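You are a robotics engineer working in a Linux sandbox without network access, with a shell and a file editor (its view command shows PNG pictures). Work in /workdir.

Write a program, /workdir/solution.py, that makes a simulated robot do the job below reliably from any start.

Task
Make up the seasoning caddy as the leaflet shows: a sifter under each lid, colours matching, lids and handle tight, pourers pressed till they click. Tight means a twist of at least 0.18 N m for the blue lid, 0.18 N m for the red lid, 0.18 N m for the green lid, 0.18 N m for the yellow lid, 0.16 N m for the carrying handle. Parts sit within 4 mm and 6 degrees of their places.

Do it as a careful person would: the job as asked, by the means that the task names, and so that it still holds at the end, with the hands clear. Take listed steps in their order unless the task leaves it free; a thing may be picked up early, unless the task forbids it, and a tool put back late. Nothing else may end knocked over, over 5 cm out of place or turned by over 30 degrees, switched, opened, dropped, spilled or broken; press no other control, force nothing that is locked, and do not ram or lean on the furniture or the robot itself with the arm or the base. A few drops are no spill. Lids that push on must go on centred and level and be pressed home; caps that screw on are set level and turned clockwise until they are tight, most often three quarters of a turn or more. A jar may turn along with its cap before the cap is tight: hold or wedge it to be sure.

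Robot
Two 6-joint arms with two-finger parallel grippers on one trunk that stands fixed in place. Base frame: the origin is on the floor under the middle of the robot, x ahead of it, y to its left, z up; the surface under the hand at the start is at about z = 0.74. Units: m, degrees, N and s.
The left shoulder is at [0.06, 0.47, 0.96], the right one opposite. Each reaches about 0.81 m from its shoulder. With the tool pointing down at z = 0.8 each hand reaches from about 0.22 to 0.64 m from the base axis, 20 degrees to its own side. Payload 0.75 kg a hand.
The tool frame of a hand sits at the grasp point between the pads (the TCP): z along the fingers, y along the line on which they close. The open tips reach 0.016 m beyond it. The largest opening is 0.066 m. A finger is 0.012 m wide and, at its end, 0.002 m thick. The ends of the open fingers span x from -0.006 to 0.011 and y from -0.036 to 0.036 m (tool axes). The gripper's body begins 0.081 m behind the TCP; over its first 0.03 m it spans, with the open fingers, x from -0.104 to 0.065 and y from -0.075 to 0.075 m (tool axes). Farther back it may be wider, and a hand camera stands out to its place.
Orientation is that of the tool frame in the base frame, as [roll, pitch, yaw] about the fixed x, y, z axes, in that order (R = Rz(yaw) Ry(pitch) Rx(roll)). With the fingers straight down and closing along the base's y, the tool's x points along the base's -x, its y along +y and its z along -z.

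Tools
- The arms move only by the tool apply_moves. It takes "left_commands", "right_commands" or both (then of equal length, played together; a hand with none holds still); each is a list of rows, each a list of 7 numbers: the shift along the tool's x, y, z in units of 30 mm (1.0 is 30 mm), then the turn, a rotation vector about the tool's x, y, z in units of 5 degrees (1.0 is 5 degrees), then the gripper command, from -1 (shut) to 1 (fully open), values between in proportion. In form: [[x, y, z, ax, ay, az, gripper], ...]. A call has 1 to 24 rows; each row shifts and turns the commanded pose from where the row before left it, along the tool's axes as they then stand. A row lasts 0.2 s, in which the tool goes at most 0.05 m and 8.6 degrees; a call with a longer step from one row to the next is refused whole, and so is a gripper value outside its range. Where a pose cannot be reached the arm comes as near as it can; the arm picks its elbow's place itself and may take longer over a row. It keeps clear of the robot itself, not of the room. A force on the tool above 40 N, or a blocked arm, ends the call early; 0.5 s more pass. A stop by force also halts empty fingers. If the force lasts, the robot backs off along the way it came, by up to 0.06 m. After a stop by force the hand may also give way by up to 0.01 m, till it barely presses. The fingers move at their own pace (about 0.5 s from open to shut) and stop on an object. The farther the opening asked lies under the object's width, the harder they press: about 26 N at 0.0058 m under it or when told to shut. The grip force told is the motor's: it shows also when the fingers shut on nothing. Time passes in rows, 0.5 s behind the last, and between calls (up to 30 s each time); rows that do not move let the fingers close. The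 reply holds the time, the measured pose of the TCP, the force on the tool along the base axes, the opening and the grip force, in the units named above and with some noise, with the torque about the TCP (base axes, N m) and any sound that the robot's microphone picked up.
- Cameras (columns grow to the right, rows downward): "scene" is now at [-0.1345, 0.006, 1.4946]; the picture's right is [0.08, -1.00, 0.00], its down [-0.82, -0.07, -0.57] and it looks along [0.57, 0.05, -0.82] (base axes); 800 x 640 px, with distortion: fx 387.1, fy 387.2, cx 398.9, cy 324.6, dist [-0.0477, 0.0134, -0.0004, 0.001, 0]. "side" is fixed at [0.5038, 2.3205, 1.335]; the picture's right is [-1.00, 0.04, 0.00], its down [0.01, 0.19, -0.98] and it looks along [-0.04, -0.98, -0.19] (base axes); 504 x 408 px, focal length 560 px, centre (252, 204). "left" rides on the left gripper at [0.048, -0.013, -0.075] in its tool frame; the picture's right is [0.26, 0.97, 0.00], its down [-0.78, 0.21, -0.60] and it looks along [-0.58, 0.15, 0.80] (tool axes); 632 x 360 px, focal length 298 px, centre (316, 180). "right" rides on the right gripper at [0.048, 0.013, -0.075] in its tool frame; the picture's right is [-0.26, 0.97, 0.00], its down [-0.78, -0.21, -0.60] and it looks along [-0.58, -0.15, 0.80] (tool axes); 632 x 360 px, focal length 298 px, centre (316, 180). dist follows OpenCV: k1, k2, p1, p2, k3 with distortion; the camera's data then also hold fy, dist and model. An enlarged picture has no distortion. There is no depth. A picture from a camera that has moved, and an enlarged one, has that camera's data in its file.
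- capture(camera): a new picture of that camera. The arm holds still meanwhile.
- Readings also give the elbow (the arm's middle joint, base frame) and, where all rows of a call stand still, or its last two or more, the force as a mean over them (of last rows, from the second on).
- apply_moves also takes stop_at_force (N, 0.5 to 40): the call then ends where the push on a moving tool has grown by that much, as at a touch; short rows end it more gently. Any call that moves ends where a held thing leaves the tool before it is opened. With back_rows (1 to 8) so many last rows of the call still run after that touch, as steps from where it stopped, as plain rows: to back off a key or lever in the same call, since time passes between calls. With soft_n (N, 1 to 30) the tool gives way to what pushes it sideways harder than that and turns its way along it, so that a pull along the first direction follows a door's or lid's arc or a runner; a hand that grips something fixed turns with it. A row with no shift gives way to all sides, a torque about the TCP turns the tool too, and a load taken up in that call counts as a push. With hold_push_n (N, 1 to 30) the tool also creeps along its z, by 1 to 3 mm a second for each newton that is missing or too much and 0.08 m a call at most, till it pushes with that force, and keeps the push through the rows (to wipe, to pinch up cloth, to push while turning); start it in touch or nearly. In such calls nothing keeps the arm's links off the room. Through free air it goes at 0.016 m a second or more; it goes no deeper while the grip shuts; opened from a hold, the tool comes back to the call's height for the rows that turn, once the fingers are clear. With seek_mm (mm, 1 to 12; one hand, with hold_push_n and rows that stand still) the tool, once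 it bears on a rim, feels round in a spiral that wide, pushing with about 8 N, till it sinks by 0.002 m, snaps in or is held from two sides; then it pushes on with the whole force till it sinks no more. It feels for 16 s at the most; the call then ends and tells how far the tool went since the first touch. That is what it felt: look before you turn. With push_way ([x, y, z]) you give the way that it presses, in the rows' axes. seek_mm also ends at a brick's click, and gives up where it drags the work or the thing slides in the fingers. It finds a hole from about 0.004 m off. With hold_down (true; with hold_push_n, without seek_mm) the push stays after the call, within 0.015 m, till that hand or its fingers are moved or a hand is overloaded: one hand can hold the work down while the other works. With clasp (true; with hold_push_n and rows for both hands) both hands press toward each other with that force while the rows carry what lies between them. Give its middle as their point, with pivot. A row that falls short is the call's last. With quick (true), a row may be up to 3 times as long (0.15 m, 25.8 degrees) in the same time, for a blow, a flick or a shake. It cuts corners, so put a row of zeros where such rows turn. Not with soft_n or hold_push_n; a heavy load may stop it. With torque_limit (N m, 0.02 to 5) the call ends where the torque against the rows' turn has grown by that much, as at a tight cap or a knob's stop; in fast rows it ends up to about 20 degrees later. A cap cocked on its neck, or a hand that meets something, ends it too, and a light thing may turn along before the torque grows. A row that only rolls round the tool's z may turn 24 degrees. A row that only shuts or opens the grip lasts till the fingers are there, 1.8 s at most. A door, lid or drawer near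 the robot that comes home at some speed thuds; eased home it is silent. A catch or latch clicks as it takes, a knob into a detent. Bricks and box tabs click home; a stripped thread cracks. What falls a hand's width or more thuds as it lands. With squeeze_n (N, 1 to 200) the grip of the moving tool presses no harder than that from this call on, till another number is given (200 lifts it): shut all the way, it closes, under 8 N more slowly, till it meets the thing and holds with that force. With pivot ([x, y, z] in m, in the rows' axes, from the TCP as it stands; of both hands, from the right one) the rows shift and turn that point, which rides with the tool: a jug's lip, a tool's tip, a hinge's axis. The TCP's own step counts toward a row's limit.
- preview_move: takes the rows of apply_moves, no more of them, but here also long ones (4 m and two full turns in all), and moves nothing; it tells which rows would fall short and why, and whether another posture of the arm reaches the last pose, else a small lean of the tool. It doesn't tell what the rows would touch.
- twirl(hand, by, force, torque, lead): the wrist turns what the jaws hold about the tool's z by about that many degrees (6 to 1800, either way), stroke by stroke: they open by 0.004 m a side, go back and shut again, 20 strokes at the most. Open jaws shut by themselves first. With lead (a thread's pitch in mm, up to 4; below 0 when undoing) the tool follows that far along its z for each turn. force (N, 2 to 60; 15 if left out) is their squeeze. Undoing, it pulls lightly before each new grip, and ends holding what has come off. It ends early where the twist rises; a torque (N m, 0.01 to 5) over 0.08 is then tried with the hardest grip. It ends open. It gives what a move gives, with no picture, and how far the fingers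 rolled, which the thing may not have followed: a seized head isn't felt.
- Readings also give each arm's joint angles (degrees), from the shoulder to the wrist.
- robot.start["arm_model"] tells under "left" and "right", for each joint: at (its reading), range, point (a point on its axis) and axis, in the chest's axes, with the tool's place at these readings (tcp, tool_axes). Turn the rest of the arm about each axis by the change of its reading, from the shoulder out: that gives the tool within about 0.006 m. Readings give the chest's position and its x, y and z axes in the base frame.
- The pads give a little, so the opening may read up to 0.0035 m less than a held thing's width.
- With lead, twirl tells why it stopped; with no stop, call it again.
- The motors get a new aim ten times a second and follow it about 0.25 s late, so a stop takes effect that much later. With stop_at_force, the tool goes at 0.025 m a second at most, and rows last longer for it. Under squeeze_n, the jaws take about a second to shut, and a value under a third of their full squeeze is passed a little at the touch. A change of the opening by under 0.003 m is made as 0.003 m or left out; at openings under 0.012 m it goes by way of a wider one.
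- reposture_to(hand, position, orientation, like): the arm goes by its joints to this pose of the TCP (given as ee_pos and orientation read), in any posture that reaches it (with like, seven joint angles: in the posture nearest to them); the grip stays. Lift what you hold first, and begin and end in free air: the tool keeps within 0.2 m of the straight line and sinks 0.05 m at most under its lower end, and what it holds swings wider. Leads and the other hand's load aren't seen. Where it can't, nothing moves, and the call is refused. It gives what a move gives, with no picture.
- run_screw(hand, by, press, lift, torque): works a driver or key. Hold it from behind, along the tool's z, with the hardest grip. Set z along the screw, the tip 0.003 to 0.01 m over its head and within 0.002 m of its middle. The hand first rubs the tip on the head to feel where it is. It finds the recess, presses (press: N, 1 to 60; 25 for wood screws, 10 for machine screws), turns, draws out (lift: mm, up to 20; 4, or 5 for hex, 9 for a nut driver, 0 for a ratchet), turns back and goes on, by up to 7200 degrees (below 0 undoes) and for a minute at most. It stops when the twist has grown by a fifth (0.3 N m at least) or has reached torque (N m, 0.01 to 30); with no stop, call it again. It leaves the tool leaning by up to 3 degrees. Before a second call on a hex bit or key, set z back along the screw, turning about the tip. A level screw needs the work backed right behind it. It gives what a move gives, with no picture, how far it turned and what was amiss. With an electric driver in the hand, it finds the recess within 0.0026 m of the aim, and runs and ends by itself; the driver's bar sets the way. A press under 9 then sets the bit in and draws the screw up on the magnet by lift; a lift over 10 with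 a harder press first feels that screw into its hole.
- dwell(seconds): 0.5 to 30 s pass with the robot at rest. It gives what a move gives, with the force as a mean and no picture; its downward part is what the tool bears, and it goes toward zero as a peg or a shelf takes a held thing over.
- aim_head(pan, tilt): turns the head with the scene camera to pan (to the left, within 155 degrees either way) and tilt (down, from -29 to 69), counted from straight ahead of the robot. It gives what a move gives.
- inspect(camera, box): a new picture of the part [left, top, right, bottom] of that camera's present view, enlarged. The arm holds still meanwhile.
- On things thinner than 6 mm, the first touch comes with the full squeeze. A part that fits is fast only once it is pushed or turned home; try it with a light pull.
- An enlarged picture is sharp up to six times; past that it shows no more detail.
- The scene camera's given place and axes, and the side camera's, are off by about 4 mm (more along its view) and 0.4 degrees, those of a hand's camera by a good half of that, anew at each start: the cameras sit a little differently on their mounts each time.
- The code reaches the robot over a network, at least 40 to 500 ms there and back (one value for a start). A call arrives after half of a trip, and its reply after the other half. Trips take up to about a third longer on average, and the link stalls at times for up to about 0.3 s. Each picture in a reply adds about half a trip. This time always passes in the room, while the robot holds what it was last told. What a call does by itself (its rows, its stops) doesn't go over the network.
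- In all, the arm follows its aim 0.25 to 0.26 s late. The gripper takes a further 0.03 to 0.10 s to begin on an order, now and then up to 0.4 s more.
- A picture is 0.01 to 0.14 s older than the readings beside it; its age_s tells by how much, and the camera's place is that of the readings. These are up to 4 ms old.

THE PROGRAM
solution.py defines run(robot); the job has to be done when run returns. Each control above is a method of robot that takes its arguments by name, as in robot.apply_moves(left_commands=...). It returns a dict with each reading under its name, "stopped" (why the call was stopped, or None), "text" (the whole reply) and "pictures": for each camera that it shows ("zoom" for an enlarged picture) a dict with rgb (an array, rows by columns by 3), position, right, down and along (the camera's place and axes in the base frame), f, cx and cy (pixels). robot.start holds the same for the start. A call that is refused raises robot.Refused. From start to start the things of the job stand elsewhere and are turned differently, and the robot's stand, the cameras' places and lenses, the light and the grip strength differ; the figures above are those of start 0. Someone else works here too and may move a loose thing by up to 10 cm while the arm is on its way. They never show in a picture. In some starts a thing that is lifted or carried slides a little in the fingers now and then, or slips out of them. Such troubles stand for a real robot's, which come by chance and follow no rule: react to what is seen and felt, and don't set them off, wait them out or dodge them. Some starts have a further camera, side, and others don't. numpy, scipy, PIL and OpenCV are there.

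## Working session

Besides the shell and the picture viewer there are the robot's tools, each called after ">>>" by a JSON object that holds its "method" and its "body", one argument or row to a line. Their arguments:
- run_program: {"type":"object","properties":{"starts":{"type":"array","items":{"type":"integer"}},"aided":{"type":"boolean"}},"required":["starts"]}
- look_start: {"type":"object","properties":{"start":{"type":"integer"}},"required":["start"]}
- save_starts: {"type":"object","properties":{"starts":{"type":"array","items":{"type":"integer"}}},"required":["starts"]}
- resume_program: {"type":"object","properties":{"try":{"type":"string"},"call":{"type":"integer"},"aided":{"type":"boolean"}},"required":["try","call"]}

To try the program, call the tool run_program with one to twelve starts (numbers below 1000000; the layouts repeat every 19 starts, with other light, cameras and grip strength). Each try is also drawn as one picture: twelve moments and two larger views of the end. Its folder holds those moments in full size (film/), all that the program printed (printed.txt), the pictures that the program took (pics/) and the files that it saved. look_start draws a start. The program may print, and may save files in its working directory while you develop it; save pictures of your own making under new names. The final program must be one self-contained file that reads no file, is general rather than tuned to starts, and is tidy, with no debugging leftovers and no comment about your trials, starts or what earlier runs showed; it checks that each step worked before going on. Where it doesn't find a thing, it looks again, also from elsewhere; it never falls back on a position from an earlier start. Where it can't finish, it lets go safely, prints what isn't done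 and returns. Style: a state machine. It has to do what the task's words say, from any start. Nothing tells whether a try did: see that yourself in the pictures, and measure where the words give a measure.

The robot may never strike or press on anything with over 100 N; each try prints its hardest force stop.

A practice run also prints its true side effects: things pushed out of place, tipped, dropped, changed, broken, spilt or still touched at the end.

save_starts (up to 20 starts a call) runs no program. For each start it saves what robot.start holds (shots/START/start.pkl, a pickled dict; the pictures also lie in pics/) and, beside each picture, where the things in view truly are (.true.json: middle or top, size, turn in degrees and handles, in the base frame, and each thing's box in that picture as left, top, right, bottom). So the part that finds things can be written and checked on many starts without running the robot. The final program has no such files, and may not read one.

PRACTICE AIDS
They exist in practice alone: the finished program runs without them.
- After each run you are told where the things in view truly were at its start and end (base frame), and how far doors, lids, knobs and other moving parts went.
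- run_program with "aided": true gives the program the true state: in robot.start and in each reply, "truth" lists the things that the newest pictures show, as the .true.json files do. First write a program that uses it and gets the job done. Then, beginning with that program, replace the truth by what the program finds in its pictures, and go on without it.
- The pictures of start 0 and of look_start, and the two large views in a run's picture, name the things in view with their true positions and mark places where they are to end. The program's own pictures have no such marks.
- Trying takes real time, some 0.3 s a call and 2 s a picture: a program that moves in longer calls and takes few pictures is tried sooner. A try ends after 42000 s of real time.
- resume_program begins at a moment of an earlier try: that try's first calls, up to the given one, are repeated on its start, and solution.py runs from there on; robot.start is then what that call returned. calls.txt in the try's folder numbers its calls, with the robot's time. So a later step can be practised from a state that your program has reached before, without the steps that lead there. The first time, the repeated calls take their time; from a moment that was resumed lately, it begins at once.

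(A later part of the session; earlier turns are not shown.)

```bash
cd /workdir && cat src/00_head.py src/20_arm.py src/50_hand.py
```

```text
"""Makes up the seasoning caddy in the order of its leaflet.

Lengths are in metres and angles in radians unless a name says otherwise.
"""
import contextlib
import copy
import functools
import itertools
from collections import Counter, namedtuple

import cv2
import numpy as np
from scipy.sparse import csgraph, csr_matrix
from scipy.spatial import cKDTree
from scipy.spatial.transform import Rotation

DEG = np.pi / 180
UP = np.array([0.0, 0.0, 1.0])
TABLE = 0.74


class Trouble(Exception):
    """A step did not work out; the message says what was seen or felt."""


# ---------------------------------------------------------------- arms

UPPER_ARM = np.array([0.05955, 0.0, 0.3])
FOREARM = 0.3
TOOL = 0.1996
OPEN = 0.066
# The readings hold only while the elbow stays well bent.
JOINT_LOW = np.array([-170, -100, 35, -150, -100, -171]) * DEG
JOINT_HIGH = np.array([170, 69, 165, 150, 121, 171]) * DEG
LEAST_BEND = 10 * DEG
WRIST_DOWN, WRIST_UP = np.array([[0, 0, 0, 0, 1.0, 0], [0, 0, 0, 0, -1.0, 0]])
STIFFNESS = np.array([70.0, 146.0, 140.0, 25.0, 35.0, 18.0])
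FRICTION_PLAY = np.array([0.22, 0.70, 0.42, 0.12, 0.18, 0.35]) * DEG
STILL = np.array([0.04, 0.05, 0.08, 0.1, 0.1, 0.2]) * DEG
# Calibration: five joint offsets, shift and turn of the base, shift and turn of the camera.
CALIBRATION_SPREAD = np.concatenate([np.array([1, 1, 5, 4, 4]) * DEG, [0.01] * 3, np.array([0.5, 0.5, 2]) * DEG,
                                     [0.003] * 3, [0.3 * DEG] * 3])


def chain(q):
    """TCP, tool axes, joint points and joint axes, from the shoulder, for the joint angles q."""
    waist = rot_z(q[0])
    upper = waist @ rot_y(q[1])
    fore = upper @ rot_y(q[2])
    elbow = upper @ UPPER_ARM
    wrist = elbow + FOREARM * fore[:, 2]
    rolled = fore @ rot_z(q[3])
    R = rolled @ rot_y(q[4]) @ rot_z(q[5])
    points = np.array([0 * elbow, 0 * elbow, elbow, wrist, wrist, wrist])
    axes = np.array([UP, waist[:, 1], waist[:, 1], fore[:, 2], rolled[:, 1], R[:, 2]])
    return wrist + TOOL * R[:, 2], R, points, axes


def inverse(p, R, near):
    """Joint angles for a pose from the shoulder, with the wrist bent and rolled as in near; None if out of reach."""
    wrist = p - TOOL * R[:, 2]
    upper, bend = norm(UPPER_ARM), np.arctan2(UPPER_ARM[0], UPPER_ARM[2])
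    c = (wrist @ wrist - upper ** 2 - FOREARM ** 2) / (2 * upper * FOREARM)
    if abs(c) > 1:
        return None
    e = np.arccos(c)
    waist = bearing(wrist)
    shoulder = (np.arctan2(norm(wrist[:2]), wrist[2]) - bend
                - np.arctan2(FOREARM * np.sin(e), upper + FOREARM * np.cos(e)))
    M = (rot_z(waist) @ rot_y(shoulder + e + bend)).T @ R
    way = 1.0 if near[4] > 0 else -1.0
    return np.array([waist, shoulder, e + bend, np.arctan2(way * M[1, 2], way * M[0, 2]),
                     way * np.arccos(np.clip(M[2, 2], -1, 1)),
                     near[5] + wrap(np.arctan2(way * M[2, 1], -way * M[2, 0]) - near[5])])


def wrench_torques(q, force, torque=(0, 0, 0)):
    """The joint torques with which the tool exerts this force and torque at the TCP."""
    p, _, points, axes = chain(q)
    return np.cross(axes, p - points) @ np.asarray(force, float) + axes @ np.asarray(torque, float)


def sag(q):
    """How far each motor's aim must lead its joint to bear the arm's weight."""
    _, R, points, axes = chain(q)
    upper, fore, tool = (axes @ np.cross(v, 9.81 * UP) for v in (points[2], points[3] - points[2], R[:, 2]))
    return np.array([0, 0.2 * upper[1] + 0.225 * fore[1] - 0.2, 0.2 * fore[2], 0.07 * tool[3], 0.025 * tool[4], 0]) * DEG


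class Arm:
    """One arm: its calibrated kinematics, and moves that make up for its soft, rubbing joints."""

    def __init__(self, robot, name):
        self.robot, self.name = robot, name
        self.side = 1.0 if name == "right" else -1.0
        model = robot.start["arm_model"][name]
        self.shoulder = np.array(robot.start["chest position"]) + model["point"][1]
        self.calibration = np.zeros(len(CALIBRATION_SPREAD))
        self.lens = np.array([0.0477, 0.0126 * self.side, -0.0752])
        along = unit([-0.5769, -0.1528 * self.side, 0.8024])
        right = unit(np.cross(along, -UP))
        self.lens_axes = np.stack([right, np.cross(along, right), along], 1) * [-1, -1, 1]
        self.opening = OPEN
        self.play = np.stack([0 * FRICTION_PLAY, FRICTION_PLAY], 1)
        self.play_spread = np.tile(np.eye(2) * (0.12 * DEG) ** 2, (6, 1, 1))
        self.read(robot.start)
        self.aim = self.q + sag(self.q)

    # -- kinematics

    def read(self, reply):
        get = lambda key: np.array(reply[f"{self.name}_{key}"], float)
        angles = get("joint angles")[[0, 1, 3, 4, 5, 6]] * DEG * [self.side, 1, 1, self.side, 1, self.side]
        # The TCP's reading is finer than the rounded joint readings, so it sharpens them.
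        p, _, points, axes = chain(angles)
        J = np.cross(axes, p - points).T
        self.q = angles + J.T @ np.linalg.solve(J @ J.T + 0.01 * np.eye(3), get("ee_pos") - self.shoulder - p)
        self.width, self.grip_force = float(get("grip_width")), float(get("grip_force"))
        self.force, self.torque = get("force"), get("ft_torque")
        self.reply = reply

    def pose(self, q=None, calibration=None):
        """Where the TCP truly is at the joint readings q, and its axes."""
        c = self.calibration if calibration is None else calibration
        p, R = chain((self.q if q is None else q) + np.r_[0, c[:5]])[:2]
        base = rot(c[8:11])
        return self.shoulder + c[5:8] + base @ p, base @ R

    def mount(self, calibration=None):
        """The camera's place and axes in the tool frame."""
        c = self.calibration if calibration is None else calibration
        return self.lens + c[11:14], self.lens_axes @ rot(c[14:17])

    def camera(self, q=None, calibration=None):
        p, R = self.pose(q, calibration)
        lens, axes = self.mount(calibration)
        return p + R @ lens, R @ axes

    def solve(self, p, R, near=WRIST_DOWN, margin=0.0):
        """The joint readings that put the TCP truly at this pose, the wrist as in near; or None."""
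        c = self.calibration
        base = rot(c[8:11])
        q = inverse(base.T @ (p - self.shoulder - c[5:8]), base.T @ R, near + np.r_[0, c[:5]])
        if q is None:
            return None
        q -= np.r_[0, c[:5]]
        within = np.all(q > JOINT_LOW + margin) and np.all(q < JOINT_HIGH - margin)
        return q if within and abs(q[4]) > LEAST_BEND + margin else None

    def path(self, poses, start=None):
        """Joint readings along a list of poses, or None if one is out of reach."""
        qs = [self.q if start is None else start]
        for p, R in poses:
            qs.append(self.solve(p, R, qs[-1]))
            if qs[-1] is None:
                return None
        return qs[1:]

    # -- moves

    def lead(self, q, force=(0, 0, 0), torque=(0, 0, 0)):
        """How far the aims lead the joints, friction apart, when the tool exerts this force and torque."""
        return sag(q) + wrench_torques(q, force, torque) / STIFFNESS

    def send(self, aims, openings=None, **options):
        """Runs the motors' aims through these joint angles, a row each."""
        rows, ends = [], []
        last = self.aim
        for k, aim in enumerate(aims):
            (p0, R0), (p1, R1) = chain(last)[:2], chain(aim)[:2]
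            turn = max(norm(rot_vector(R0.T @ R1)), np.abs(aim - last).max() / 2)
            parts = int(max(1, np.ceil(norm(p1 - p0) / 0.045), np.ceil(turn / (8 * DEG))))
            if openings is not None:
                self.opening = openings[k]
            for q in np.linspace(last, aim, parts + 1)[1:]:
                p1, R1 = chain(q)[:2]
                rows.append([*(R0.T @ (p1 - p0) / 0.03), *(rot_vector(R0.T @ R1) / (5 * DEG)),
                             np.clip(2 * self.opening / OPEN - 1, -1, 1)])
                ends.append(q)
                p0, R0 = p1, R1
            last = aim
        for k in range(0, len(rows), 24):
            commands = {f"{self.name}_commands": np.array(rows[k:k + 24]).tolist()}
            reply = self.robot.apply_moves(**commands, **options)
            self.read(reply)
            self.aim = ends[k:k + 24][-1]
            if reply["stopped"]:
                self.find_aim()
                return reply["stopped"]
            if "leant on" in reply["text"]:
                return "it leant on something"
        return None

    def find_aim(self):
        """Works out the motors' aims from the force reading, after a call was cut short."""
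        _, _, points, axes = chain(self.q)
        torques = np.r_[np.cross(axes[:3], points[3] - points[:3]) @ self.force, axes[3:] @ self.torque]
        self.aim = self.q + sag(self.q) - torques / STIFFNESS

    def follow(self, qs, force=(0, 0, 0), torque=(0, 0, 0), free=True, **options):
        """Moves through the joint readings qs, a row each. Returns why it was stopped, or None."""
        aims, first, last = [], self.q, self.q
            ahead = qs[min(k + 1, len(qs) - 1)] - last
            moving = np.abs(ahead) > STILL
            way = np.sign(ahead) * moving if k == 0 else np.where(moving, np.sign(ahead), way)
            aims.append(q + self.lead(q, force, torque) + self.play[:, 0] + way * self.play[:, 1])
            last = np.where(moving, q, last)
        stopped = self.send(aims, **options)
        if free and not stopped:
            self.learn_play(way * (way * (self.q - first) > 0.12 * DEG))
        return stopped

    def learn_play(self, way):
        """Learns from the joints that have just slid how far their aims must lead: a bias, and friction."""
        self.play_spread[:, 0, 0] += (0.05 * DEG) ** 2
        for j in np.nonzero(way)[0]:
            h, spread = np.array([1.0, way[j]]), self.play_spread[j]
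            surprise = (self.aim - self.q - self.lead(self.q))[j] - h @ self.play[j]
            gain = spread @ h / (h @ spread @ h + (0.15 * DEG) ** 2)
            self.play[j] += gain * np.clip(surprise, -0.5 * DEG, 0.5 * DEG)
            self.play_spread[j] = spread - np.outer(gain, h @ spread)

    def line(self, p, R=None, step=0.03, turn=6 * DEG):
        """Joint readings along a straight, eased move to this pose, or None."""
        p0, R0 = self.pose()
        vector = np.zeros(3) if R is None else rot_vector(R @ R0.T)
        count = int(max(1, np.ceil(1.3 * norm(p - p0) / step), np.ceil(1.3 * norm(vector) / turn)))
        return self.path([(p0 + s * (p - p0), rot(s * vector) @ R0) for s in eased(count)])

    def sparing_waist(self, q, point):
        """Joint readings that put a point of the tool where q does, but spare the waist a step too fine for it."""
        step = q[0] - self.q[0]
        if abs(step) > 0.4 * DEG:
            return q
        _, _, points, axes = chain(q)
        J = np.vstack([np.cross(axes, point - self.shoulder - points).T, 0.05 * axes.T])
        return q + step * np.r_[-1, np.linalg.lstsq(J[:, 1:], J[:, 0], rcond=None)[0]]

    def swing(self, q):
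        """Goes to the joint readings q by the joints, through free air."""
        return self.follow(joint_steps(self.q, q))

    def restart(self, q):
        """Goes to q by an absolute order, after which the motors' aims are known exactly."""
        aim = q + self.lead(q)
        p, R = chain(aim)[:2]
        like = np.insert(aim * [self.side, 1, 1, self.side, 1, self.side], 2, 0) / DEG
        self.read(self.robot.reposture_to(
            hand=self.name, position=(p + self.shoulder).tolist(), like=like.tolist(),
            orientation=Rotation.from_matrix(R).as_euler("xyz", degrees=True).tolist()))
        self.aim = aim

    def grip(self, opening, **options):
        return self.send([self.aim], [opening], **options)


def eased(count):
    """Shares of a move after each of its rows, slower at both ends."""
    s = np.linspace(0, 1, count + 1)[1:]
    return s - 0.6 * np.sin(2 * np.pi * s) / (2 * np.pi) if count > 2 else s


def joint_steps(a, b):
    """Joint readings along an eased move from a to b, a row each."""
    rows = max(norm(chain(b)[0] - chain(a)[0]) / 0.027, np.abs(b - a).max() / (5 * DEG))
    return [a + s * (b - a) for s in eased(int(np.ceil(rows)))]


# ---------------------------------------------------------------- hands

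def box(xs, ys, zs, step=0.012):
    """Points that fill the faces of a box."""
    axes = [np.linspace(a, b, int(np.ceil((b - a) / step)) + 1) for a, b in (xs, ys, zs)]
    points = np.array(list(itertools.product(*axes)))
    return points[np.any((points == points.min(0)) | (points == points.max(0)), 1)]


TIP = 0.016
FINGER_X = 0.0025
# A finger's sections from its tip up: height over the tip, half its width, and where its two faces lie.
FINGER = np.array([[0.0, 0.0052, 0.0, 0.002], [0.052, 0.0215, 0.0045, 0.019], [0.063, 0.031, 0.0055, 0.023],
                   [0.095, 0.024, 0.008, 0.023]])
BODY = np.vstack([box((-0.024, 0.024), (-0.076, 0.076), (-0.104, -0.077)),
                  box((-0.035, 0.03), (-0.032, 0.032), (-0.23, -0.104)),
                  box((-0.037, 0.027), (-0.024, 0.024), (-0.014, 0.014)) @ rot_y(-27 * DEG) + [-0.072, 0, -0.126],
                  box((0.024, 0.066), (-0.026, 0.026), (-0.097, -0.071))])


def finger_points(opening, side):
    """Points on the edges and faces of one finger, in the tool frame."""
    heights = np.r_[np.arange(0, 0.03, 0.003), np.arange(0.03, FINGER[-1, 0], 0.008)]
    half, *faces = (np.interp(heights, FINGER[:, 0], FINGER[:, k]) for k in (1, 2, 3))
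    return np.vstack([np.stack([FINGER_X + x * half, side * (opening / 2 + face), TIP - heights], 1)
                      for x in (-1, 0, 1) for face in faces])


@functools.cache
def fingers(opening):
    return np.vstack([finger_points(opening, 1), finger_points(opening, -1)])


class Hand(Arm):
    """An arm with its camera."""

    def __init__(self, robot, name):
        super().__init__(robot, name)
        self.gain = None
        self.sightings = []
        self.held = self.grasp = None
        self.mishaps = []
        self.picture_offset = self.pose_in(robot.start["pictures"][name])[0] - chain(self.q)[0]
        self.rest = self.solve(np.array([0.22, -0.66 * self.side, 1.05]), hand_axes(-50 * DEG * self.side))

    def body(self, q):
        """Points on the gripper's body and under the forearm, at these joint readings."""
        p, R = self.pose(q)
        joints = self.shoulder + chain(q)[2]
        return np.vstack([p + BODY @ R.T, np.linspace(joints[2], p - TOOL * R[:, 2], 20) - 0.05 * UP])

    def points(self, q, opening):
        """Points on the whole hand and on what it holds."""
        p, R = self.pose(q)
        load = self.held.rings(0.012).reshape(-1, 3) if self.held else np.zeros((0, 3))
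        return np.vstack([self.body(q), p + np.vstack([fingers(opening), load]) @ R.T])

    # -- camera

    def pose_in(self, picture):
        """The tool's pose from the shoulder, as the motors told it when the picture was taken."""
        view = View(picture)
        R = view.R @ self.lens_axes.T
        return view.p - R @ self.lens - self.shoulder, R

    def look(self):
        picture = self.robot.capture(camera=self.name)["pictures"][self.name]
        p, R = self.pose_in(picture)
        q = inverse(p - self.picture_offset, R, self.q)
        self.q = self.q if q is None else q
        if self.gain is None:
            self.gain = ROOM_GREY / np.percentile(picture["rgb"].reshape(-1, 3), 60, axis=0)
        view = View(picture, self.camera(), self.gain)
        self.hide_fingers(view)
        return view

    def hide_fingers(self, view):
        p, R = self.pose()
        for side in (1, -1):
            points = finger_points(self.width + 0.002, side)
            view.hide(p + points[points[:, 2] > -0.03] @ R.T, 2)
            view.hide(p + points[(points[:, 2] < -0.02) & (points[:, 2] > -0.06)] @ R.T, 2)

    def hide_in(self, view):
        p, R = self.pose()
        self.hide_fingers(view)
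        view.hide(p + BODY[BODY[:, 2] > -0.15] @ R.T, 4)

    def frames(self, q, point):
        """Whether a point lies well inside the camera's picture at these joint readings."""
        place, axes = self.camera(q)
        ray = (point - place) @ axes
        return bool(np.all(np.abs(ray[:2]) < ray[2] * np.array([0.8, 0.45])))

    def sighting_poses(self, caddy, count):
        """Joint readings from which the camera sees the caddy, as unlike one another as can be."""
        random = np.random.default_rng(0)
        corners = caddy.place(np.array([[x, y, 0] for x in (-0.11, 0.11) for y in (-0.05, 0.05)]))
        lens, axes = self.mount()
        body = BODY[::7]
        toward = bearing(caddy.p - self.shoulder)
        options = []
        for _ in range(6000):
            way, tilt, roll = random.uniform([-1.5, -10 * DEG, -1.6], [1.5, 35 * DEG, 1.6])
            R = hand_axes(toward + way, tilt) @ rot_z(roll)
            sight = unit((R @ axes) @ [*random.uniform([-0.35, -0.25], [0.35, 0.1]), 1])
            p = caddy.p - random.uniform(0.24, 0.42) * sight - R @ lens
            points = p + body @ R.T
            if p[2] < 0.92 or p[2] > 1.08 or p[0] < 0.25 or points[:, 0].max() > caddy.p[0] + 0.08:
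                continue
            q = self.solve(p, R, margin=8 * DEG)
            if q is not None and abs(q[3]) < 60 * DEG:
                def rays(c):
                    place, turn = self.camera(q, c)
                    return (unit(corners - place) @ turn).ravel()
                c = self.calibration
                options.append((q, np.stack([rays(c + step) - rays(c) for step in np.diag(CALIBRATION_SPREAD)], 1)))
                if len(options) == 120:
                    break
        info, chosen = 1e-6 * np.eye(len(CALIBRATION_SPREAD)), []
        for _ in range(min(count, len(options))):
            q, J = options.pop(int(np.argmax([np.linalg.slogdet(info + J.T @ J)[1] for _, J in options])))
            info += J.T @ J
            chosen.append(q)
        tour = [self.q]
        while chosen:
            tour.append(chosen.pop(int(np.argmin([np.abs(q - tour[-1]).max() for q in chosen]))))
        return tour[1:]

    def sight(self, caddy):
        """Adds a view of the caddy, whose place is known, to the calibration. False if it is not made out."""
        view = self.look()
        for _ in range(1 if self.sightings else 2):
            seen, _ = search_caddy(view, caddy.p, 0.08, caddy.yaw + np.arange(-12, 13, 2) * DEG)
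            if not self.sightings:
                self.gain = BAMBOO / seen.colour(view)
                view.rgb = view.raw * np.float32(self.gain)
        view = view.moved(np.r_[0, 0, caddy.yaw - seen.yaw, caddy.p - seen.p], seen.p)
        view, edges, share = register(view, caddy)
        if share < 0.6 or len(edges[0]) < 120:
            return False
        self.sightings.append((self.q, view, edges))
        self.refit()
        return True

    def calibrate(self, caddy):
        """Looks at the caddy, whose place is known, from several poses, and goes back to rest."""
        self.sightings = []
        for q in self.sighting_poses(caddy, 8):
            self.swing(q)
            self.sight(caddy)
        self.swing(self.rest)
        if len(self.sightings) < 6 or self.refit() > 0.6:
            raise Trouble(f"the {self.name} hand's views of the caddy do not agree")
        self.gain = BAMBOO / np.median([caddy.colour(view) for _, view, _ in self.sightings], 0)

    def refit(self):
        """Fits the calibration to all sightings. Returns the scatter that is left, in pixels."""
        def residual(c):
            data = []
            for q, view, edges in self.sightings:
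                view.p, view.R = self.camera(q, c)
                data.append(misfit(view, *edges))
            return np.concatenate(data), 3 * c / CALIBRATION_SPREAD
        self.calibration = gauss_newton(residual, self.calibration, 3)[0]
        return residual(self.calibration)[0].std()

    # -- moves

    def run(self, qs, **options):
        """Follows these joint readings to their end."""
        if qs is None:
            raise Trouble(f"the {self.name} hand cannot reach")
        stopped = qs and self.follow(qs, **options)
        if stopped:
            raise Trouble(f"the {self.name} hand was stopped: {stopped}")

    def move(self, p, R=None, step=0.03, **options):
        qs = self.line(p, R, step)
        self.run(qs and [self.sparing_waist(q, self.working_point(self.pose(q))) for q in qs], **options)

    def settle(self, p, R):
        """Moves to a pose near by, and again while the joints come to rest too far from it."""
        for slack in (1.0, 1.2, 1.5, 2.0, 2.0):
            self.move(p, R, step=0.012)
            off = self.working_point(self.pose()) - self.working_point((p, R))
            if norm(off[:2]) < 0.0008 * slack and abs(off[2]) < 0.0015 * slack:
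                break

    def working_point(self, pose):
        return self.carried(pose).p if self.held else pose[0]

    def parked(self):
        return np.abs(self.q - self.rest).max() < 5 * DEG

    def rise(self, height):
        """Goes straight up by this height, or as much of it as the arm reaches."""
        for share in (1.0, 0.75, 0.5, 0.25):
            qs = self.line(self.pose()[0] + share * height * UP)
            if qs:
                return self.run(qs)

    def ease(self):
        """Stops pushing and twisting, where it stands."""
        self.follow([self.q], free=False)

    def close_on(self, width, **options):
        """Shuts the fingers, and checks that they have met something of this width."""
        self.grip(0.0, **options)
        if not width - 0.0045 < self.width < width + 0.002:
            raise Trouble(f"the {self.name} hand's fingers stopped at {1000 * self.width:.1f} mm, not {1000 * width:.1f}")

    def release(self, opening):
        self.held = None
        self.grip(opening)

    def twist(self):
        """The clockwise torque that the wrist's roll puts on an upright axis, the joint's friction included."""
        axis = self.pose()[1][:, 2]
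        return self.torque @ axis / axis[2]

    def stroke(self, run, cap, push, limit):
        """Goes back to the first of a run of stances, grips a cap, turns it through them and lets go.

        With a limit, it turns by some 20 degrees at a time, till the twist has twice been over that.
        Returns how often it was.
        """
        grasp = run[0].grasp
        qs = self.path([(grasp_point(cap, grasp, stance.R), stance.R) for stance in run], run[0].q)
        self.run(qs and qs[:np.argmin(norm(qs - self.q))][::-1])
        self.settle(*self.pose(qs[0]))
        self.close_on(width_at(cap, grasp.height))
        over = 0
        for rows in np.array_split(qs[1:], max(1, round(swept(run) / (20 * DEG))) if limit else 1):
            self.run(list(rows), force=-push * UP, free=False)
            over += bool(limit and self.twist() > limit)
            if over == 2:
                break
        self.ease()
        self.release(run[0].opening)
        return over

    def withdraw(self):
        """Stops pushing, lets go of all but a part that it carries, and rises."""
        self.ease()
        if not self.held and self.opening < self.width + 0.002:
            self.grip(min(self.width + 0.012, OPEN))
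        self.rise(0.05 if self.held else 0.08)

    # -- what it holds

    def take(self, part, grasp):
        """Closes the fingers on a part; they draw it to the middle between them."""
        self.close_on(width_at(part, grasp.height))
        held = part.into(*self.pose())
        self.held = held.posed(held.at(grasp.height) * [1, 0, 1], held.axis * [1, 0, 1], grasp.height)
        self.grasp = grasp

    def carried(self, pose=None):
        """The held part, where it is with the tool at this pose."""
        return self.held.out_of(*(pose or self.pose()))

    def has_load(self):
        return self.width > width_at(self.held, self.grasp.height) - 0.008

    def check_load(self):
        if not self.has_load():
            raise Trouble(f"the {self.held} has left the {self.name} hand")

    def see_load(self, view):
        """Finds out from a view how the held part now lies in the fingers. False if it has slid or turned in them."""
        self.check_load()
        (p, R), last, height = self.pose(), self.carried(), self.grasp.height
        across = np.cross(last.axis, R[:, 1])
        # A part that hangs straight down slides along its axis; one that was picked up lying, any way.
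        spread = np.array([0.004, 0.003, 4 * DEG] if last.kind in LYING else [0.004, 0.0012, 2 * DEG])

        def toll(shifts, turn):
            """How much plainer the part must show for such a slide to be believed."""
            off = np.hypot(np.hypot(shifts @ last.axis / spread[0], shifts @ across / spread[1]), turn / spread[2])
            return 0.02 * off + 0.08 * np.clip(off - 0.4, 0, 0.6)

        shifts = level_grid((-0.018, -0.009), (0.0091, 0.0091), 0, 0.0015).reshape(-1, 3) @ [last.axis, across, 0 * UP]
        turns = np.arange(-24, 25, 3) * DEG
        poses = [last.turned(rot(turn * R[:, 1]), height) for turn in turns]
        scores = np.array([pose.contrast(view, shifts, 0.0012, 2) - toll(shifts, turn) for pose, turn in zip(poses, turns)])
        starts = [last]
        for _ in range(4):
            k, j = np.unravel_index(scores.argmax(), scores.shape)
            starts.append(poses[k].shifted(shifts[j]))
            scores[np.ix_(np.abs(turns - turns[k]) < 4 * DEG, norm(shifts - shifts[j]) < 0.003)] = -1
        fits = [fit_part([view], start, R * [0.0015, 0.0007, 0.0015], R * DEG, (0.002, 0.001, 0.001))[0] for start in starts]
        part = max(fits, key=lambda fit: fit.clarity(view) - toll(fit.at(height) - last.at(height),
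                                                                  angle_between(fit.axis, last.axis)))
        if part.clarity(view) < FAINT:
            raise Trouble(f"the {self.held} is not made out in the {self.name} hand")
        self.held = part.into(p, R)
        return norm(part.at(height) - last.at(height)) < 0.004 and angle_between(part.axis, last.axis) < 4 * DEG

    def placing(self, foot, near, axis=UP):
        """The tool pose nearest to the axes `near` that puts the held part's foot there, along this axis."""
        R = between(near @ self.held.axis, axis) @ near
        return foot - R @ self.held.p, R
```

```bash
cd /workdir && cat src/45_parts.py src/55_world.py; cat exp/dev.py exp/full.py lg.sh res.sh; ls runs | tail -8
```

```text
# ---------------------------------------------------------------- parts

def profile(*corners):
    """The outline of a turned piece from its foot up, given as (radius, height) in mm."""
    return 0.001 * np.array(corners, float).T


# The room that each kind of part takes up.
BULK = {
    "jar": profile((23, 0), (23, 52), (18.5, 56), (18.5, 70)),
    "cruet": profile((22, 0), (22, 72), (12, 90), (12, 104)),
    "holder": profile((15, 0), (15, 61)),
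    "sifter": profile((18.7, 0), (18.7, 10)),
    "lid": profile((23.3, 0), (23.3, 22.6)),
    "pourer": profile((6.8, 0), (6.8, 10.1), (12.9, 10.2), (12.9, 20), (10.9, 22), (3.7, 22.1), (2.4, 39.9)),
    "handle": profile((7, 0), (7, 117.9), (9, 118), (17, 124), (17, 142), (13, 146)),
    "sleeve": profile((11.5, 0), (11.5, 23)),
    "stud": profile((11, 0), (11, 2), (4, 2.1), (4, 17)),
}
# The pieces of it that a camera makes out, with their colour (None: the part's own).
LOOKS = {
    "jar": [(None, profile((23.2, 20), (23.2, 46.1)))],
    "cruet": [(None, profile((21.8, 26), (21.8, 51.8)))],
    "holder": [("steel", profile((15, 0), (15, 57))), ("steel", profile((13, 60.5), (0, 60.5))),
               ("black", profile((3, 60.6), (0, 60.6)))],
    "sifter": [(None, profile((18.5, 9.8), (0, 9.8))), ("steel", profile((0, 0), (18.7, 0), (18.7, 9.8), (0, 9.8)))],
    "lid": [(None, profile((0, 0), (23.3, 0), (23.3, 22.6), (0, 22.6))), ("steel", profile((22.8, 22.6), (0, 22.6)))],
    "pourer": [(None, profile((0, 0), (6, 0), (6.8, 1.5), (6.8, 10.2), (12.9, 10.2), (12.9, 20), (10.9, 22), (0, 22))),
               ("steel", profile((3.7, 22), (2.4, 39.9), (0, 39.9))), ("steel", profile((12.9, 20), (10.9, 22), (0, 22))),
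               ("steel", profile((0, 0), (6, 0), (6.8, 1.5), (6.8, 10.2)))],
    "handle": [(None, profile((9, 118), (17, 124), (17, 142), (13, 146), (0, 146))),
               ("steel", profile((0, 0), (7, 0), (7, 118))), ("steel", profile((13, 146), (0, 146)))],
}
# The kinds that may rest on their sides.
LYING = ("pourer", "handle")
# The contrast from which a part counts as seen, and from which it does in the hand.
PLAIN, FAINT = 0.42, 0.36
# The match from which a part counts as found; grey ones have more look-alikes.
SURE = {"jar": 0.55, "cruet": 0.56, "lid": 0.55, "handle": 0.55, "holder": 0.62, "pourer": 0.66, "sifter": 0.7}


class Part(Outlined):
    """A turned part: where the middle of its foot is, and its axis from there to its top."""

    def __init__(self, kind, colour, p=(0, 0, 0), axis=UP):
        self.kind, self.colour = kind, colour
        self.p, self.axis = np.array(p, float), unit(axis)
        self.radius, self.height = BULK[kind].max(1)

    def __str__(self):
        return self.kind if self.colour in ("steel", "white", "wood") else f"{self.colour} {self.kind}"

    @property
    def middle(self):
        return self.at(self.height / 2)

    @property
    def mark(self):
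        """The middle of the piece by which it is best made out."""
        return self.at(LOOKS[self.kind][0][1][1].mean())

    @property
    def upright(self):
        return self.axis[2] > 0.7

    def at(self, height):
        return self.p + height * self.axis

    def posed(self, p, axis=UP, height=0.0):
        """The same part with this axis, and with the point at this height on it at p."""
        return Part(self.kind, self.colour, p - height * unit(axis), axis)

    def shifted(self, shift):
        return self.posed(self.p + shift, self.axis)

    def turned(self, R, height):
        """The same part turned about the point at this height on its axis."""
        return self.posed(self.at(height), R @ self.axis, height)

    def righted(self):
        """The same part turned upright about its mark."""
        return self.posed(self.mark, UP, norm(self.mark - self.p))

    def into(self, p, R):
        """The same part in the frame at p with the axes R."""
        return self.posed((self.p - p) @ R, self.axis @ R)

    def out_of(self, p, R):
        """The same part, which is given in the frame at p with the axes R, in the base frame."""
        return self.posed(p + R @ self.p, R @ self.axis)

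    def holds(self, points, shape, margin=0.0):
        """Whether points lie within a profile of the part, grown by a margin."""
        d = points - self.p
        z = d @ self.axis
        r = np.sqrt(np.maximum(np.sum(d * d, -1) - z * z, 0))
        return (r < np.interp(z, shape[1], shape[0]) + margin) & (z > shape[1, 0] - margin) & (z < shape[1, -1] + margin)

    def rings(self, step=1.0, count=16):
        """Rings of points on its surface, at each corner of its bulk and at most a step apart."""
        radii, heights = BULK[self.kind]
        z = np.union1d(heights, np.arange(0, self.height, step))
        ring = heading(np.arange(count) * 2 * np.pi / count) @ between(UP, self.axis).T
        return self.p + z[:, None, None] * self.axis + np.interp(z, heights, radii)[:, None, None] * ring

    def hide_in(self, view, grow=3):
        rings = self.rings()
        for pair in zip(rings, rings[1:]):
            view.hide(np.vstack(pair), grow)

    def edges(self, eye):
        sight = eye - self.p
        height = sight @ self.axis
        u = unit(sight - height * self.axis)
        v, away = np.cross(self.axis, u), max(sight @ u, 1e-6)
        groups = []
        for colour, shape in LOOKS[self.kind]:
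            rows = []
            r, z = shape
            dr, dz = unit(np.diff(shape).T).T
            for k in np.nonzero(r)[0]:
                angles = np.linspace(0, 2 * np.pi, int(12 + 1700 * r[k]), endpoint=False)
                out = np.outer(np.cos(angles), u) + np.outer(np.sin(angles), v)
                # A rim shows as an outline where just one of the faces that meet there faces the eye.
                below, above = ((dz[j] * (away * np.cos(angles) - r[k]) - dr[j] * (height - z[k])) / norm(sight)
                                if 0 <= j < len(dr) else -np.ones_like(angles) for j in (k - 1, k))
                least = 0.01 if 0 < k < len(dr) else 0.15
                for j, way, shown in ((k - 1, -1, (below > least) & (above < 0)), (k, 1, (above > least) & (below < 0))):
                    rows += [(self.at(z[k]) + r[k] * o, way * (dr[j] * o + dz[j] * self.axis), np.cross(self.axis, o))
                             for o in out[shown]]
            for k in np.nonzero(dz > 0.1)[0]:
                slope = dr[k] / dz[k]
                c = (r[k] + slope * (height - z[k])) / away
                for o in [c * u + side * np.sqrt(1 - c * c) * v for side in (1, -1)] if abs(c) < 1 else []:
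                    rows += [(self.at(z[k] + h) + (r[k] + slope * h) * o, -o, dr[k] * o + dz[k] * self.axis)
                             for h in np.arange(0.001, z[k + 1] - z[k], 0.0025 * norm(sight) / away)]
            if not rows:
                continue
            points, inward, along = np.array(rows).transpose(1, 0, 2)
            shown = np.ones(len(points), bool)
            if self.kind in LYING:
                to_eye = unit(eye - points)
                outward = unit(np.cross(to_eye, along))
                outward *= -np.sign(np.sum(outward * inward, 1))[:, None]
                run = np.arange(-0.04, 0.04, 0.001)
                rays = (points + 0.0008 * outward)[:, None] + to_eye[:, None] * run[:, None]
                shown = ~np.any(self.holds(rays, shape) | self.holds(rays, BULK[self.kind]) & (run > 0), 1)
            if shown.any():
                groups.append((points[shown], inward[shown], along[shown], colour or self.colour))
        return groups


def width_at(part, height):
    return 2 * np.interp(height, *BULK[part.kind][::-1])


def fit_part(views, part, shift, lean, reaches=(0.003, 0.002, 0.001, 0.001)):
    """Fits a part's pose to its edges in some views.

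    The columns of shift and lean span how far its middle is expected to be off and turned.
    Returns the part as fitted, and the share of its edges in sight that fit.
    """
    first, x = part, np.zeros(6)

    def moved(x):
        return first.posed(first.middle + shift @ x[:3], rot(lean @ x[3:]) @ first.axis, first.height / 2)

    for reach in reaches:
        sizes = [max(2.0, reach * view.scale(first.middle)) for view in views]
        traces = [part.trace(view, size) for view, size in zip(views, sizes)]

        def residual(x):
            now = moved(x)
            turn = between(part.axis, now.axis)
            return np.concatenate([misfit(view, now.p + (t[0] - part.p) @ turn.T, *t[1:3]) * min(1.0, 3 / size)
                                   for view, t, size in zip(views, traces, sizes)]), x
        x = gauss_newton(residual, x, 2, 0.6)[0]
        fitting = np.sum(np.abs(residual(x)[0]) < 1.2)
        part = moved(x)
    return part, fitting / max(sum(t[3] for t in traces), 25)


def resting_poses(part, point, yaws):
    """Ways in which a part may rest with its thickest place over a point of the floor."""
    if part.kind == "pourer":
        return [part.posed(point + part.radius * UP, heading(yaw), 0.015) for yaw in yaws] + [part.posed(point)]
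    if part.kind == "handle":
        return [part.posed(point + part.radius * UP, heading(yaw) + 0.04 * UP, 0.133) for yaw in yaws]
    return [part.posed(point)]


def fit_resting(views, part, reaches=(0.003, 0.002, 0.001, 0.001)):
    """Fits the pose of a part that is known to rest on a floor."""
    if not part.upright:
        lean = np.stack([5 * DEG * UP, 3 * DEG * np.cross(part.axis, UP), 0 * UP], 1)
        return fit_part(views, part, np.diag([0.004, 0.004, 0.001]), lean, reaches)
    return fit_part(views, part, np.diag([0.004, 0.004, 0.0003]), np.zeros((3, 3)), reaches)


def refine_resting(view, part, reach, turns):
    """A resting part fitted to a view, within reach of this pose and, if it lies, turned by one of these angles."""
    starts, fits = [part], []
    if part.kind == "pourer" and not part.upright:
        # A pourer may rest tipped onto its spout or its plug, or be propped up by a tray's rim.
        starts = [part.posed(part.at(0.015), heading(bearing(part.axis)) + np.tan(tip * DEG) * UP, 0.015)
                  for tip in (0, -13, 13, -28, 31)]
    for start in starts:
        poses = [start] if start.upright else [start.turned(rot_z(turn), norm(start.mark - start.p)) for turn in turns]
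        fits.append(fit_resting([view], search(view, poses, reach, 0.0015)[0])[0])
    return likeliest(view, fits)


def likeliest(view, poses):
    """Of some resting poses of a part, the one for which a view bears out most edges; a tipped one needs more."""
    def evidence(pose):
        return (pose.match(view) - 0.55) * pose.in_sight(view) - (0 if pose.upright else 15 * abs(pose.axis[2]))
    return max(filter(None, poses), key=evidence, default=None)


def find_resting(view, part, floor):
    """The pose that a view bears out best for a part that rests on one of these floor points; or None."""
    centre = floor.mean(0)
    shifts = floor - centre
    yaws = np.arange(0, 360, 6 if part.kind == "handle" else 20) * DEG
    poses = resting_poses(part, centre, yaws)
    scores = np.zeros((len(poses), len(shifts)))
    colour = blur(likeness(view.rgb, part.colour) * (1 - view.hidden), 0.002 * view.scale(centre))
    for k, pose in enumerate(poses):
        points, inward = pose.edges(view.p)[0][:2]
        likely = sample(colour, view.project((points + 0.003 * inward)[::6] + shifts[:, None])).mean(1) > 0.2
        if likely.any():
            scores[k, likely] = pose.contrast(view, shifts[likely], 0.0025, 3)
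    fits, least = [], 0.6 * scores.max()
    while len(fits) < 8 and scores.max() > least:
        k, j = np.unravel_index(scores.argmax(), scores.shape)
        fits.append(refine_resting(view, poses[k].shifted(shifts[j]), 0.003, yaws[1] * np.array([-0.5, 0, 0.5])))
        similar = [pose.axis @ poses[k].axis > np.cos(25 * DEG) for pose in poses]
        scores[np.ix_(similar, norm(shifts - shifts[j]) < 0.008)] = 0
    return likeliest(view, fits)


# ---------------------------------------------------------------- the table as last seen

SPICES = ("blue", "red", "green", "yellow")
SAUCES = ("black", "orange")
# Each part with its site on the caddy, in the leaflet's order.
ASSEMBLY = ([(Part("jar", c), c) for c in SPICES] + [(Part("sifter", "white"), c) for c in SPICES]
            + [(Part("lid", c), c) for c in SPICES] + [(Part("cruet", c), c) for c in SAUCES]
            + [(Part("pourer", c), c) for c in SAUCES] + [(Part("holder", "steel"), "steel"), (Part("handle", "wood"), "stud")])
# The height of a part's foot over the wells' floors where it enters its seat, where it rests in it, and where it is home.
Seat = namedtuple("Seat", "entry rest home")
SEATS = {
    "jar": Seat(WELL_DEPTH, 0.0, 0.0),
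    "cruet": Seat(WELL_DEPTH, 0.0, 0.0),
    "holder": Seat(WELL_DEPTH, 0.0, 0.0),
    "sifter": Seat(0.070, 0.064, 0.064),
    "lid": Seat(0.074, 0.060, 0.0536),
    "pourer": Seat(0.104, 0.0965, 0.0956),
    "handle": Seat(0.030, 0.020, 0.015),
}
SLEEVE = (0.097, 0.069)
# The plate that the arms stand on.
PLATE_FRONT, PLATE_TOP = 0.19, 0.836


def step_name(part, site):
    return f"sifter on the {site} jar" if part.kind == "sifter" else str(part)


class World:
    """What stands on the table: the boards, the loose parts, and the parts on the caddy."""

    def __init__(self, caddy):
        self.caddy = caddy
        self.leaflet = self.edge = None
        self.trays = {}
        self.loose = []
        self.fitted = {}

    @property
    def missing(self):
        """The parts whose place is not known."""
        wanted, found = (Counter((part.kind, part.colour) for part in parts)
                         for parts in ([part for part, _ in ASSEMBLY], self.parts()))
        return [Part(*key) for key in (wanted - found).elements()]

    def fit(self, part, site):
        self.fitted[part.kind, site] = part.into(self.caddy.p, self.caddy.R)

    def on_caddy(self, kind, site):
        return self.fitted[kind, site].out_of(self.caddy.p, self.caddy.R)

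    def stack(self, site):
        """The parts at a site, from the lowest up."""
        return [self.on_caddy(kind, at) for kind, at in self.fitted if at == site]

    def align(self, site, point):
        """Notes that the parts at a site stand on the upright line through a point."""
        for part in self.stack(site):
            self.fit(part.posed(at_height(point, part.p[2])), site)

    def seat(self, part, site, height):
        """A part upright over its seat, with its foot at this height over the wells' floors."""
        point, under = self.caddy.site(site, height), [other for other in self.stack(site) if other.kind != part.kind]
        return part.posed(at_height(under[0].p, point[2]) if under else point)

    def sleeve(self):
        return Part("sleeve", "steel", at_height(self.trays["right"].at(*SLEEVE), TRAY_FLOOR))

    def parts(self):
        return self.loose + [self.on_caddy(*key) for key in self.fitted]

    def before(self, part, eye):
        """The parts beside this one that lie nearer to an eye."""
        return [other for other in self.parts()
                if norm((other.middle - part.middle)[:2]) > 0.015 and norm(other.middle - eye) < norm(part.middle - eye)]

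    def floor(self, points):
        """The points of the table or of a tray that lie straight under these."""
        points = np.array(points, float)
        points[..., 2] = np.where(np.any([tray.outside(points) < 0 for tray in self.trays.values()], 0), TRAY_FLOOR, TABLE)
        return points

    def floor_round(self, point, reach):
        return self.floor(level_grid(point[:2] - reach, point[:2] + reach, TABLE, 0.003).reshape(-1, 3))


class Relief:
    """The heights of all that stands on the table, on a grid."""

    CELL, LOW = 0.002, np.array([0.0, -0.9])
    GRID = level_grid(LOW, (1.0, 0.9), TABLE, CELL)

    def __init__(self, world, without=(), caddy=True):
        heights = np.where(self.GRID[..., 0] < PLATE_FRONT, PLATE_TOP, TABLE).astype(np.float32)
        self.trays = list(world.trays.values())
        for tray in self.trays:
            outside = tray.outside(self.GRID)
            heights[outside < 0] = Tray.LEVEL
            heights[outside < -RIM - 0.001] = TRAY_FLOOR
        behind, aside = np.moveaxis(world.leaflet.local(self.GRID)[..., :2], -1, 0)
        slope = np.minimum((behind + 0.006) / LEAFLET_SLOPE[0], Leaflet.LENGTH) * LEAFLET_SLOPE[2]
        heights = np.maximum(heights, np.float32(TABLE + slope * (np.abs(aside) < Leaflet.WIDTH / 2 + 0.005)))
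        parts = [world.sleeve()] + [part for part in world.loose if part not in without]
        if caddy:
            heights[world.caddy.outside(self.GRID) < 0] = TOP
            parts += [world.on_caddy(*key) for key in world.fitted if key not in without]
            parts.append(Part("stud", "steel", world.caddy.site("stud", WELL_DEPTH)))
        slices = [np.vstack(pair) for part in parts for pair in itertools.pairwise(part.rings(0.006, 24))]
        layer = np.zeros_like(heights)
        for points in sorted(slices, key=lambda points: points[:, 2].max()):
            hull = cv2.convexHull(np.int32(np.rint((points[:, 1::-1] - self.LOW[::-1]) / self.CELL)))
            cv2.fillConvexPoly(layer, hull, points[:, 2].max())
        self.grown = {0: np.maximum(heights, layer)}

    def cells(self, points):
        index = np.rint((points[..., :2] - self.LOW) / self.CELL).astype(int)
        return tuple(np.clip(index[..., k], 0, self.GRID.shape[k] - 1) for k in (0, 1))

    def under(self, points, margin):
        """The height of the tallest thing within a margin of each point, seen from above."""
        size = round(margin / self.CELL)
        if size not in self.grown:
            y, x = np.ogrid[-size:size + 1, -size:size + 1]
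            self.grown[size] = cv2.dilate(self.grown[0], np.uint8(x * x + y * y <= size * size + 1))
        return self.grown[size][self.cells(points)]

    def clears(self, points, margin, above=0.001):
        return bool(np.all(points[..., 2] > self.under(points, margin) + above))

    def past_rim(self, point, points):
        """How far the low ones among these points reach past the middle of a tray's rim, seen from a point."""
        low = points[points[:, 2] < Tray.LEVEL + 0.002]
        return max(np.max((tray.outside(low) + RIM / 2) * -np.sign(tray.outside(point)), initial=-1.0) for tray in self.trays)

    def bare_room(self, height):
        """For each cell, how far off the nearest thing higher than this is; below zero inside one."""
        bare = np.uint8(self.grown[0] <= height)
        return self.CELL * (cv2.distanceTransform(bare, cv2.DIST_L2, 5) - cv2.distanceTransform(1 - bare, cv2.DIST_L2, 5))
import pickle, time, sys, types, os, glob
from PIL import Image
np.set_printoptions(precision=2,suppress=True,linewidth=200)
class Proxy:
    def __init__(s,robot): s.attach(robot); s.n=0; s.start=dict(robot.start); s.t=0
    def attach(s,robot): s.__dict__['robot']=robot; s.Refused=robot.Refused
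    def __getstate__(s): return dict(n=s.n,t=s.t,start={k:v for k,v in s.start.items() if k!='pictures'})
    def __setstate__(s,d): s.__dict__.update(d)
    def __getattr__(s,name):
        f=getattr(s.__dict__['robot'],name)
        def call(**k):
            s.n+=1; r=f(**k); s.last=r; s.t=r.get('t',s.t)
            odd=[l for l in r['text'].split('\n') if l and not l.startswith(('left','right','t:','chest','head','truth','mean','stops so far'))] if name in('apply_moves','dwell') else []
            if odd: log('TEXT',str(odd)[:300])
            return r
        return call
def _register():
    m=types.ModuleType(__name__); m.__dict__.update(globals()); sys.modules[__name__]=m
_LOG=open('dev.log','a') if 'runs' in os.getcwd() else sys.stdout
JOB=[None]
def log(*a): print('[%d %.0fs]'%(JOB[0].robot.n,JOB[0].robot.t) if JOB[0] else '',*a,file=_LOG,flush=True)
def checkpoint(job,name=''):
    _register(); keep=[h.sightings for h in job.hands]
    for h in job.hands: h.sightings=[]
    pickle.dump(job,open(f'ck_{job.robot.n}.pkl','wb')); log('checkpoint',name)
    for h,k in zip(job.hands,keep): h.sightings=k
def restore(robot,run,n):
    _register(); job=pickle.load(open(glob.glob(f'/workdir/runs/{run}*/ck_{n}.pkl')[0],'rb')); job.robot.attach(robot); JOB[0]=job
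    return job
def dump(name,obj):
    _register(); pickle.dump(obj,open(name+'.pkl','wb'))
def truth_now(job,*names):
    T=job.robot.capture(camera='scene').get('truth') or []
    for t in T:
        if any(n in t['name'] for n in names): log('   truth',t['name'],t['centre'],t['yaw'],t['tilt'])
def shot(tag,v,*parts):
    im=np.ascontiguousarray(np.clip(v.rgb*(1-.35*v.hidden[...,None]),0,255).astype(np.uint8))
    for p in parts:
        for g in p.edges(v.p):
            for u in v.project(g[0]):
                if np.all(np.abs(u)<5000): cv2.circle(im,(int(round(u[0])),int(round(u[1]))),1,(255,0,255),-1)
    cv2.putText(im,'%d %s'%(JOB[0].robot.n,tag),(5,20),0,.6,(255,255,0),2)
    Image.fromarray(im).save('v_%04d_%s.jpg'%(JOB[0].robot.n,tag),quality=88)
def keep(tag,v,**k):
    v2=copy.copy(v); gain=v.rgb.reshape(-1,3).sum(0)/v.raw.reshape(-1,3).sum(0); v2.rgb=None; v2.hidden=np.packbits(v.hidden>0); v2.raw=cv2.imencode('.png',v.raw)[1]
    dump('k_%04d_%s'%(JOB[0].robot.n,tag),dict(view=v2,gain=gain,**k))
def _wrap(owner,name,after):
    if 'runs' not in os.getcwd(): return
    f=owner[name] if isinstance(owner,dict) else getattr(owner,name)
    def g(*a,**k):
        before=after(None,*a,pre=True)
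        try: r=f(*a,**k)
        except Trouble as e: after(e,*a,pre=before); raise
        after(r,*a,pre=before); return r
    g.__name__=name
    if isinstance(owner,dict): owner[name]=g
    else: setattr(owner,name,g)
NAMES={'jar':dict(blue='salt',red='chilli',green='pepper',yellow='cumin'),'cruet':dict(black='soy',orange='vinegar')}
def true_off(part):
    T=JOB[0].robot.last.get('truth') or []
    T=[t for t in T if part.kind in t['name'] and norm(t['centre']-part.middle)<.04]
    if not T: return ''
    t=min(T,key=lambda t:norm(t['centre']-part.middle)); return 'TRUE-est %s tilt %s/%.0f'%(np.round((t['centre']-part.middle)*1e3,1),t['tilt'],np.arccos(part.axis[2])/DEG)+(' %s %s'%(t.get('size'),t.get('foot_top_z')) if part.kind=='handle' else '')
def _see_load(r,h,v,pre):
    if pre is True:
        if 'runs' in os.getcwd(): keep('load',v,held=h.held,pose=h.pose(),grasp=h.grasp,width=h.width)
        return h.held
    log('  load',h.held,'shift',(h.held.p-pre.p)*1e3,'axis',(h.held.axis-pre.axis)/DEG,'clar %.2f'%h.carried().clarity(v),'w %.1f'%(h.width*1e3),'ang %.0f'%(h.grasp.angle/DEG),true_off(h.carried()),'' if r is True else r); shot('load',v,h.carried())
def _refind(r,w,v,part,reach,pre):
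    if pre is True: return 0
    if v.size[0]==632:
        log('  refind',part,*((((r.middle-part.middle)*1e3),'turn %.0f'%(angle_between(r.axis,part.axis)/DEG),'plain %.2f'%r.plainness(v.without(w.before(r,v.p))),true_off(r)) if r else ('NONE',))); shot('refind',v,r or part)
    elif r is None: log('  scene lost',part,part.p)
def _follow(r,w,v,*a,pre):
    if pre is True: return w.caddy
    d=(w.caddy.state-pre.state)*[1e3,1e3,1/DEG]
    if not r or np.abs(d).max()>1 or v.size[0]!=632: log('  caddy','hand' if v.size[0]==632 else 'scene',r,d,w.caddy.state*[1e3,1e3,1/DEG])
    if not r: shot('nocaddy',v.without([*w.parts(),*(a[0] if a else [])]),w.caddy)
LASTVIEW=[None]
_look0=Hand.look
def _look(h): LASTVIEW[0]=_look0(h); return LASTVIEW[0]
Hand.look=_look
def _seated(r,job,st,pre):
    if pre is True: return 0
    part=job.target(); v=LASTVIEW[0]; ok=isinstance(r,Part)
    log('  seated',part,st.hand.name[0]+'%.0f'%(st.grasp.angle/DEG),*(((r.p-part.p)*1e3,r.axis[:2]/DEG,'plain %.2f'%r.plainness(v.without(job.world.before(r,v.p))),true_off(r)) if ok else (r,))); shot('seated',v,r if ok else part)
def _move(r,h,p,*a,pre):
    if pre is True: return 0
    if VERBOSE: log('    move',h.name,'err',(h.pose()[0]-p)*1e3,'F',h.force,('foot z %.1f'%((h.carried().p[2]-TOP+WELL_DEPTH)*1e3)) if h.held else '')
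VERBOSE=True
_wrap(Hand,'see_load',_see_load); _wrap(globals(),'refind',_refind); _wrap(globals(),'follow_caddy',_follow); _wrap(Job,'see_seated',_seated); _wrap(Hand,'move',_move)
def _work(r,job,h,pre):
    site=job.steps[0][1]; st=job.world.stack(site)
    if pre is True: return st[0].into(job.world.caddy.p,job.world.caddy.R).p if st else 0
    T=job.robot.last.get('truth') or []; w=job.world; load=h.held and h.carried()
    near=lambda p:[np.array(t['centre']) for t in T if p.kind in t['name'] and norm(t['centre']-p.middle)<.03]
    msg='stack moved %s'%np.round((st[0].into(w.caddy.p,w.caddy.R).p-pre)[:2]*1e3,1) if st else ''
    cad=[t for t in T if 'caddy' in t['name'] and 'handle' not in t['name']]
    if load and near(load):
        if st and near(st[0]): base=near(st[0])[0]-st[0].middle
        elif cad and not st:
            yaw=w.caddy.yaw+wrap(2*(cad[0]['yaw']*DEG-w.caddy.yaw))/2; base=Caddy(*cad[0]['centre'][:2],yaw).site(site)-w.caddy.site(site)
        else: base=None
        if base is not None:
            e=(near(load)[0]-load.middle-base)*1e3; R=h.pose()[1]; y=unit(R[:,1]*[1,1,0]); msg+=' REL %s %s %.1f %.1f'%(load.kind,h.name[0],e@np.cross(y,UP),e@y)
    if msg: log('     ',msg)
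_wrap(Job,'see_work',_work)
def drive(job,state,until=lambda job,state:False):
    while state and not until(job,state):
        name=state.__name__
        if name in('fetch','place','screw','press','tighten','recover','finish','relay','search'): checkpoint(job,name+' '+job.doing())
        t0=time.process_time()
        try: state=state()
        except (Trouble,job.robot.Refused) as trouble:
            log('TROUBLE',name,job.doing(),trouble); print(f'{job.doing()}: {trouble}'); job.failures[len(job.steps)]+=1; state=job.recover
    return state
def begin(robot):
    job=Job(Proxy(robot)); JOB[0]=job; return job
def only(job,*keys): job.steps=[(p,s) for p,s in ASSEMBLY if (p.kind,s) in keys or p.kind in keys]
_follow0=Arm.follow
def _follow_logged(self,qs,force=(0,0,0),torque=(0,0,0),free=True,**k):
    q0,aim0,play=self.q.copy(),self.aim.copy(),self.play.copy()
    r=_follow0(self,qs,force,torque,free,**k)
    if 'runs' in os.getcwd():
        with open('follow.pkl','ab') as f: pickle.dump(dict(n=self.robot.n,hand=self.name,q0=q0,aim0=aim0,play=play,qs=np.array(qs),q=self.q,aim=self.aim,free=free,force=force,held=self.held and self.held.kind,F=self.force,T=self.torque,stop=r),f)
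    return r
Arm.follow=_follow_logged
VERBOSE=False
_turn0=Job.turn
def _turn(self,run,cap,push,feel):
    log('  turn',run[0].hand.name,'tilt %.0f'%(run[0].grasp.angle/DEG),'x%d'%len(run),'open %.0f'%(run[0].opening*1e3),'to go %.1f'%(self.to_go(cap)*1e3),push)
    return _turn0(self,run,cap,push,feel)
Job.turn=_turn
_ease0=Hand.ease
def _ease(h):
    log('    ease Fz',h.force[2],'twists',np.array(TW)); TW.clear(); _ease0(h)
Hand.ease=_ease
def run(robot):
    job=begin(robot); drive(job,job.set_up)
TW=[]; _twist0=Hand.twist
def _twist(h): TW.append(_twist0(h)); return TW[-1]
Hand.twist=_twist
#!/bin/bash
# lg.sh RUN FROM TO : dev log between calls
awk -v a=${2:-0} -v b=${3:-99999} '{n=substr($1,2)+0} n>=a && n<=b' runs/$1*/dev.log | grep -v 'move ' | cut -c1-${4:-170}
#!/bin/bash
# res.sh RUN CALL STATE : build a solution that resumes
cat > exp/resume.py <<F
VERBOSE=${4:-False}
def run(robot):
    job=restore(robot,'$1',$2); drive(job,job.$3)
F
python3 build.py exp/dev.py exp/full.py exp/resume.py
045_start50
045_start52
045_start61
045_start66
046_start44
046_start45
046_start51
046_start61
```

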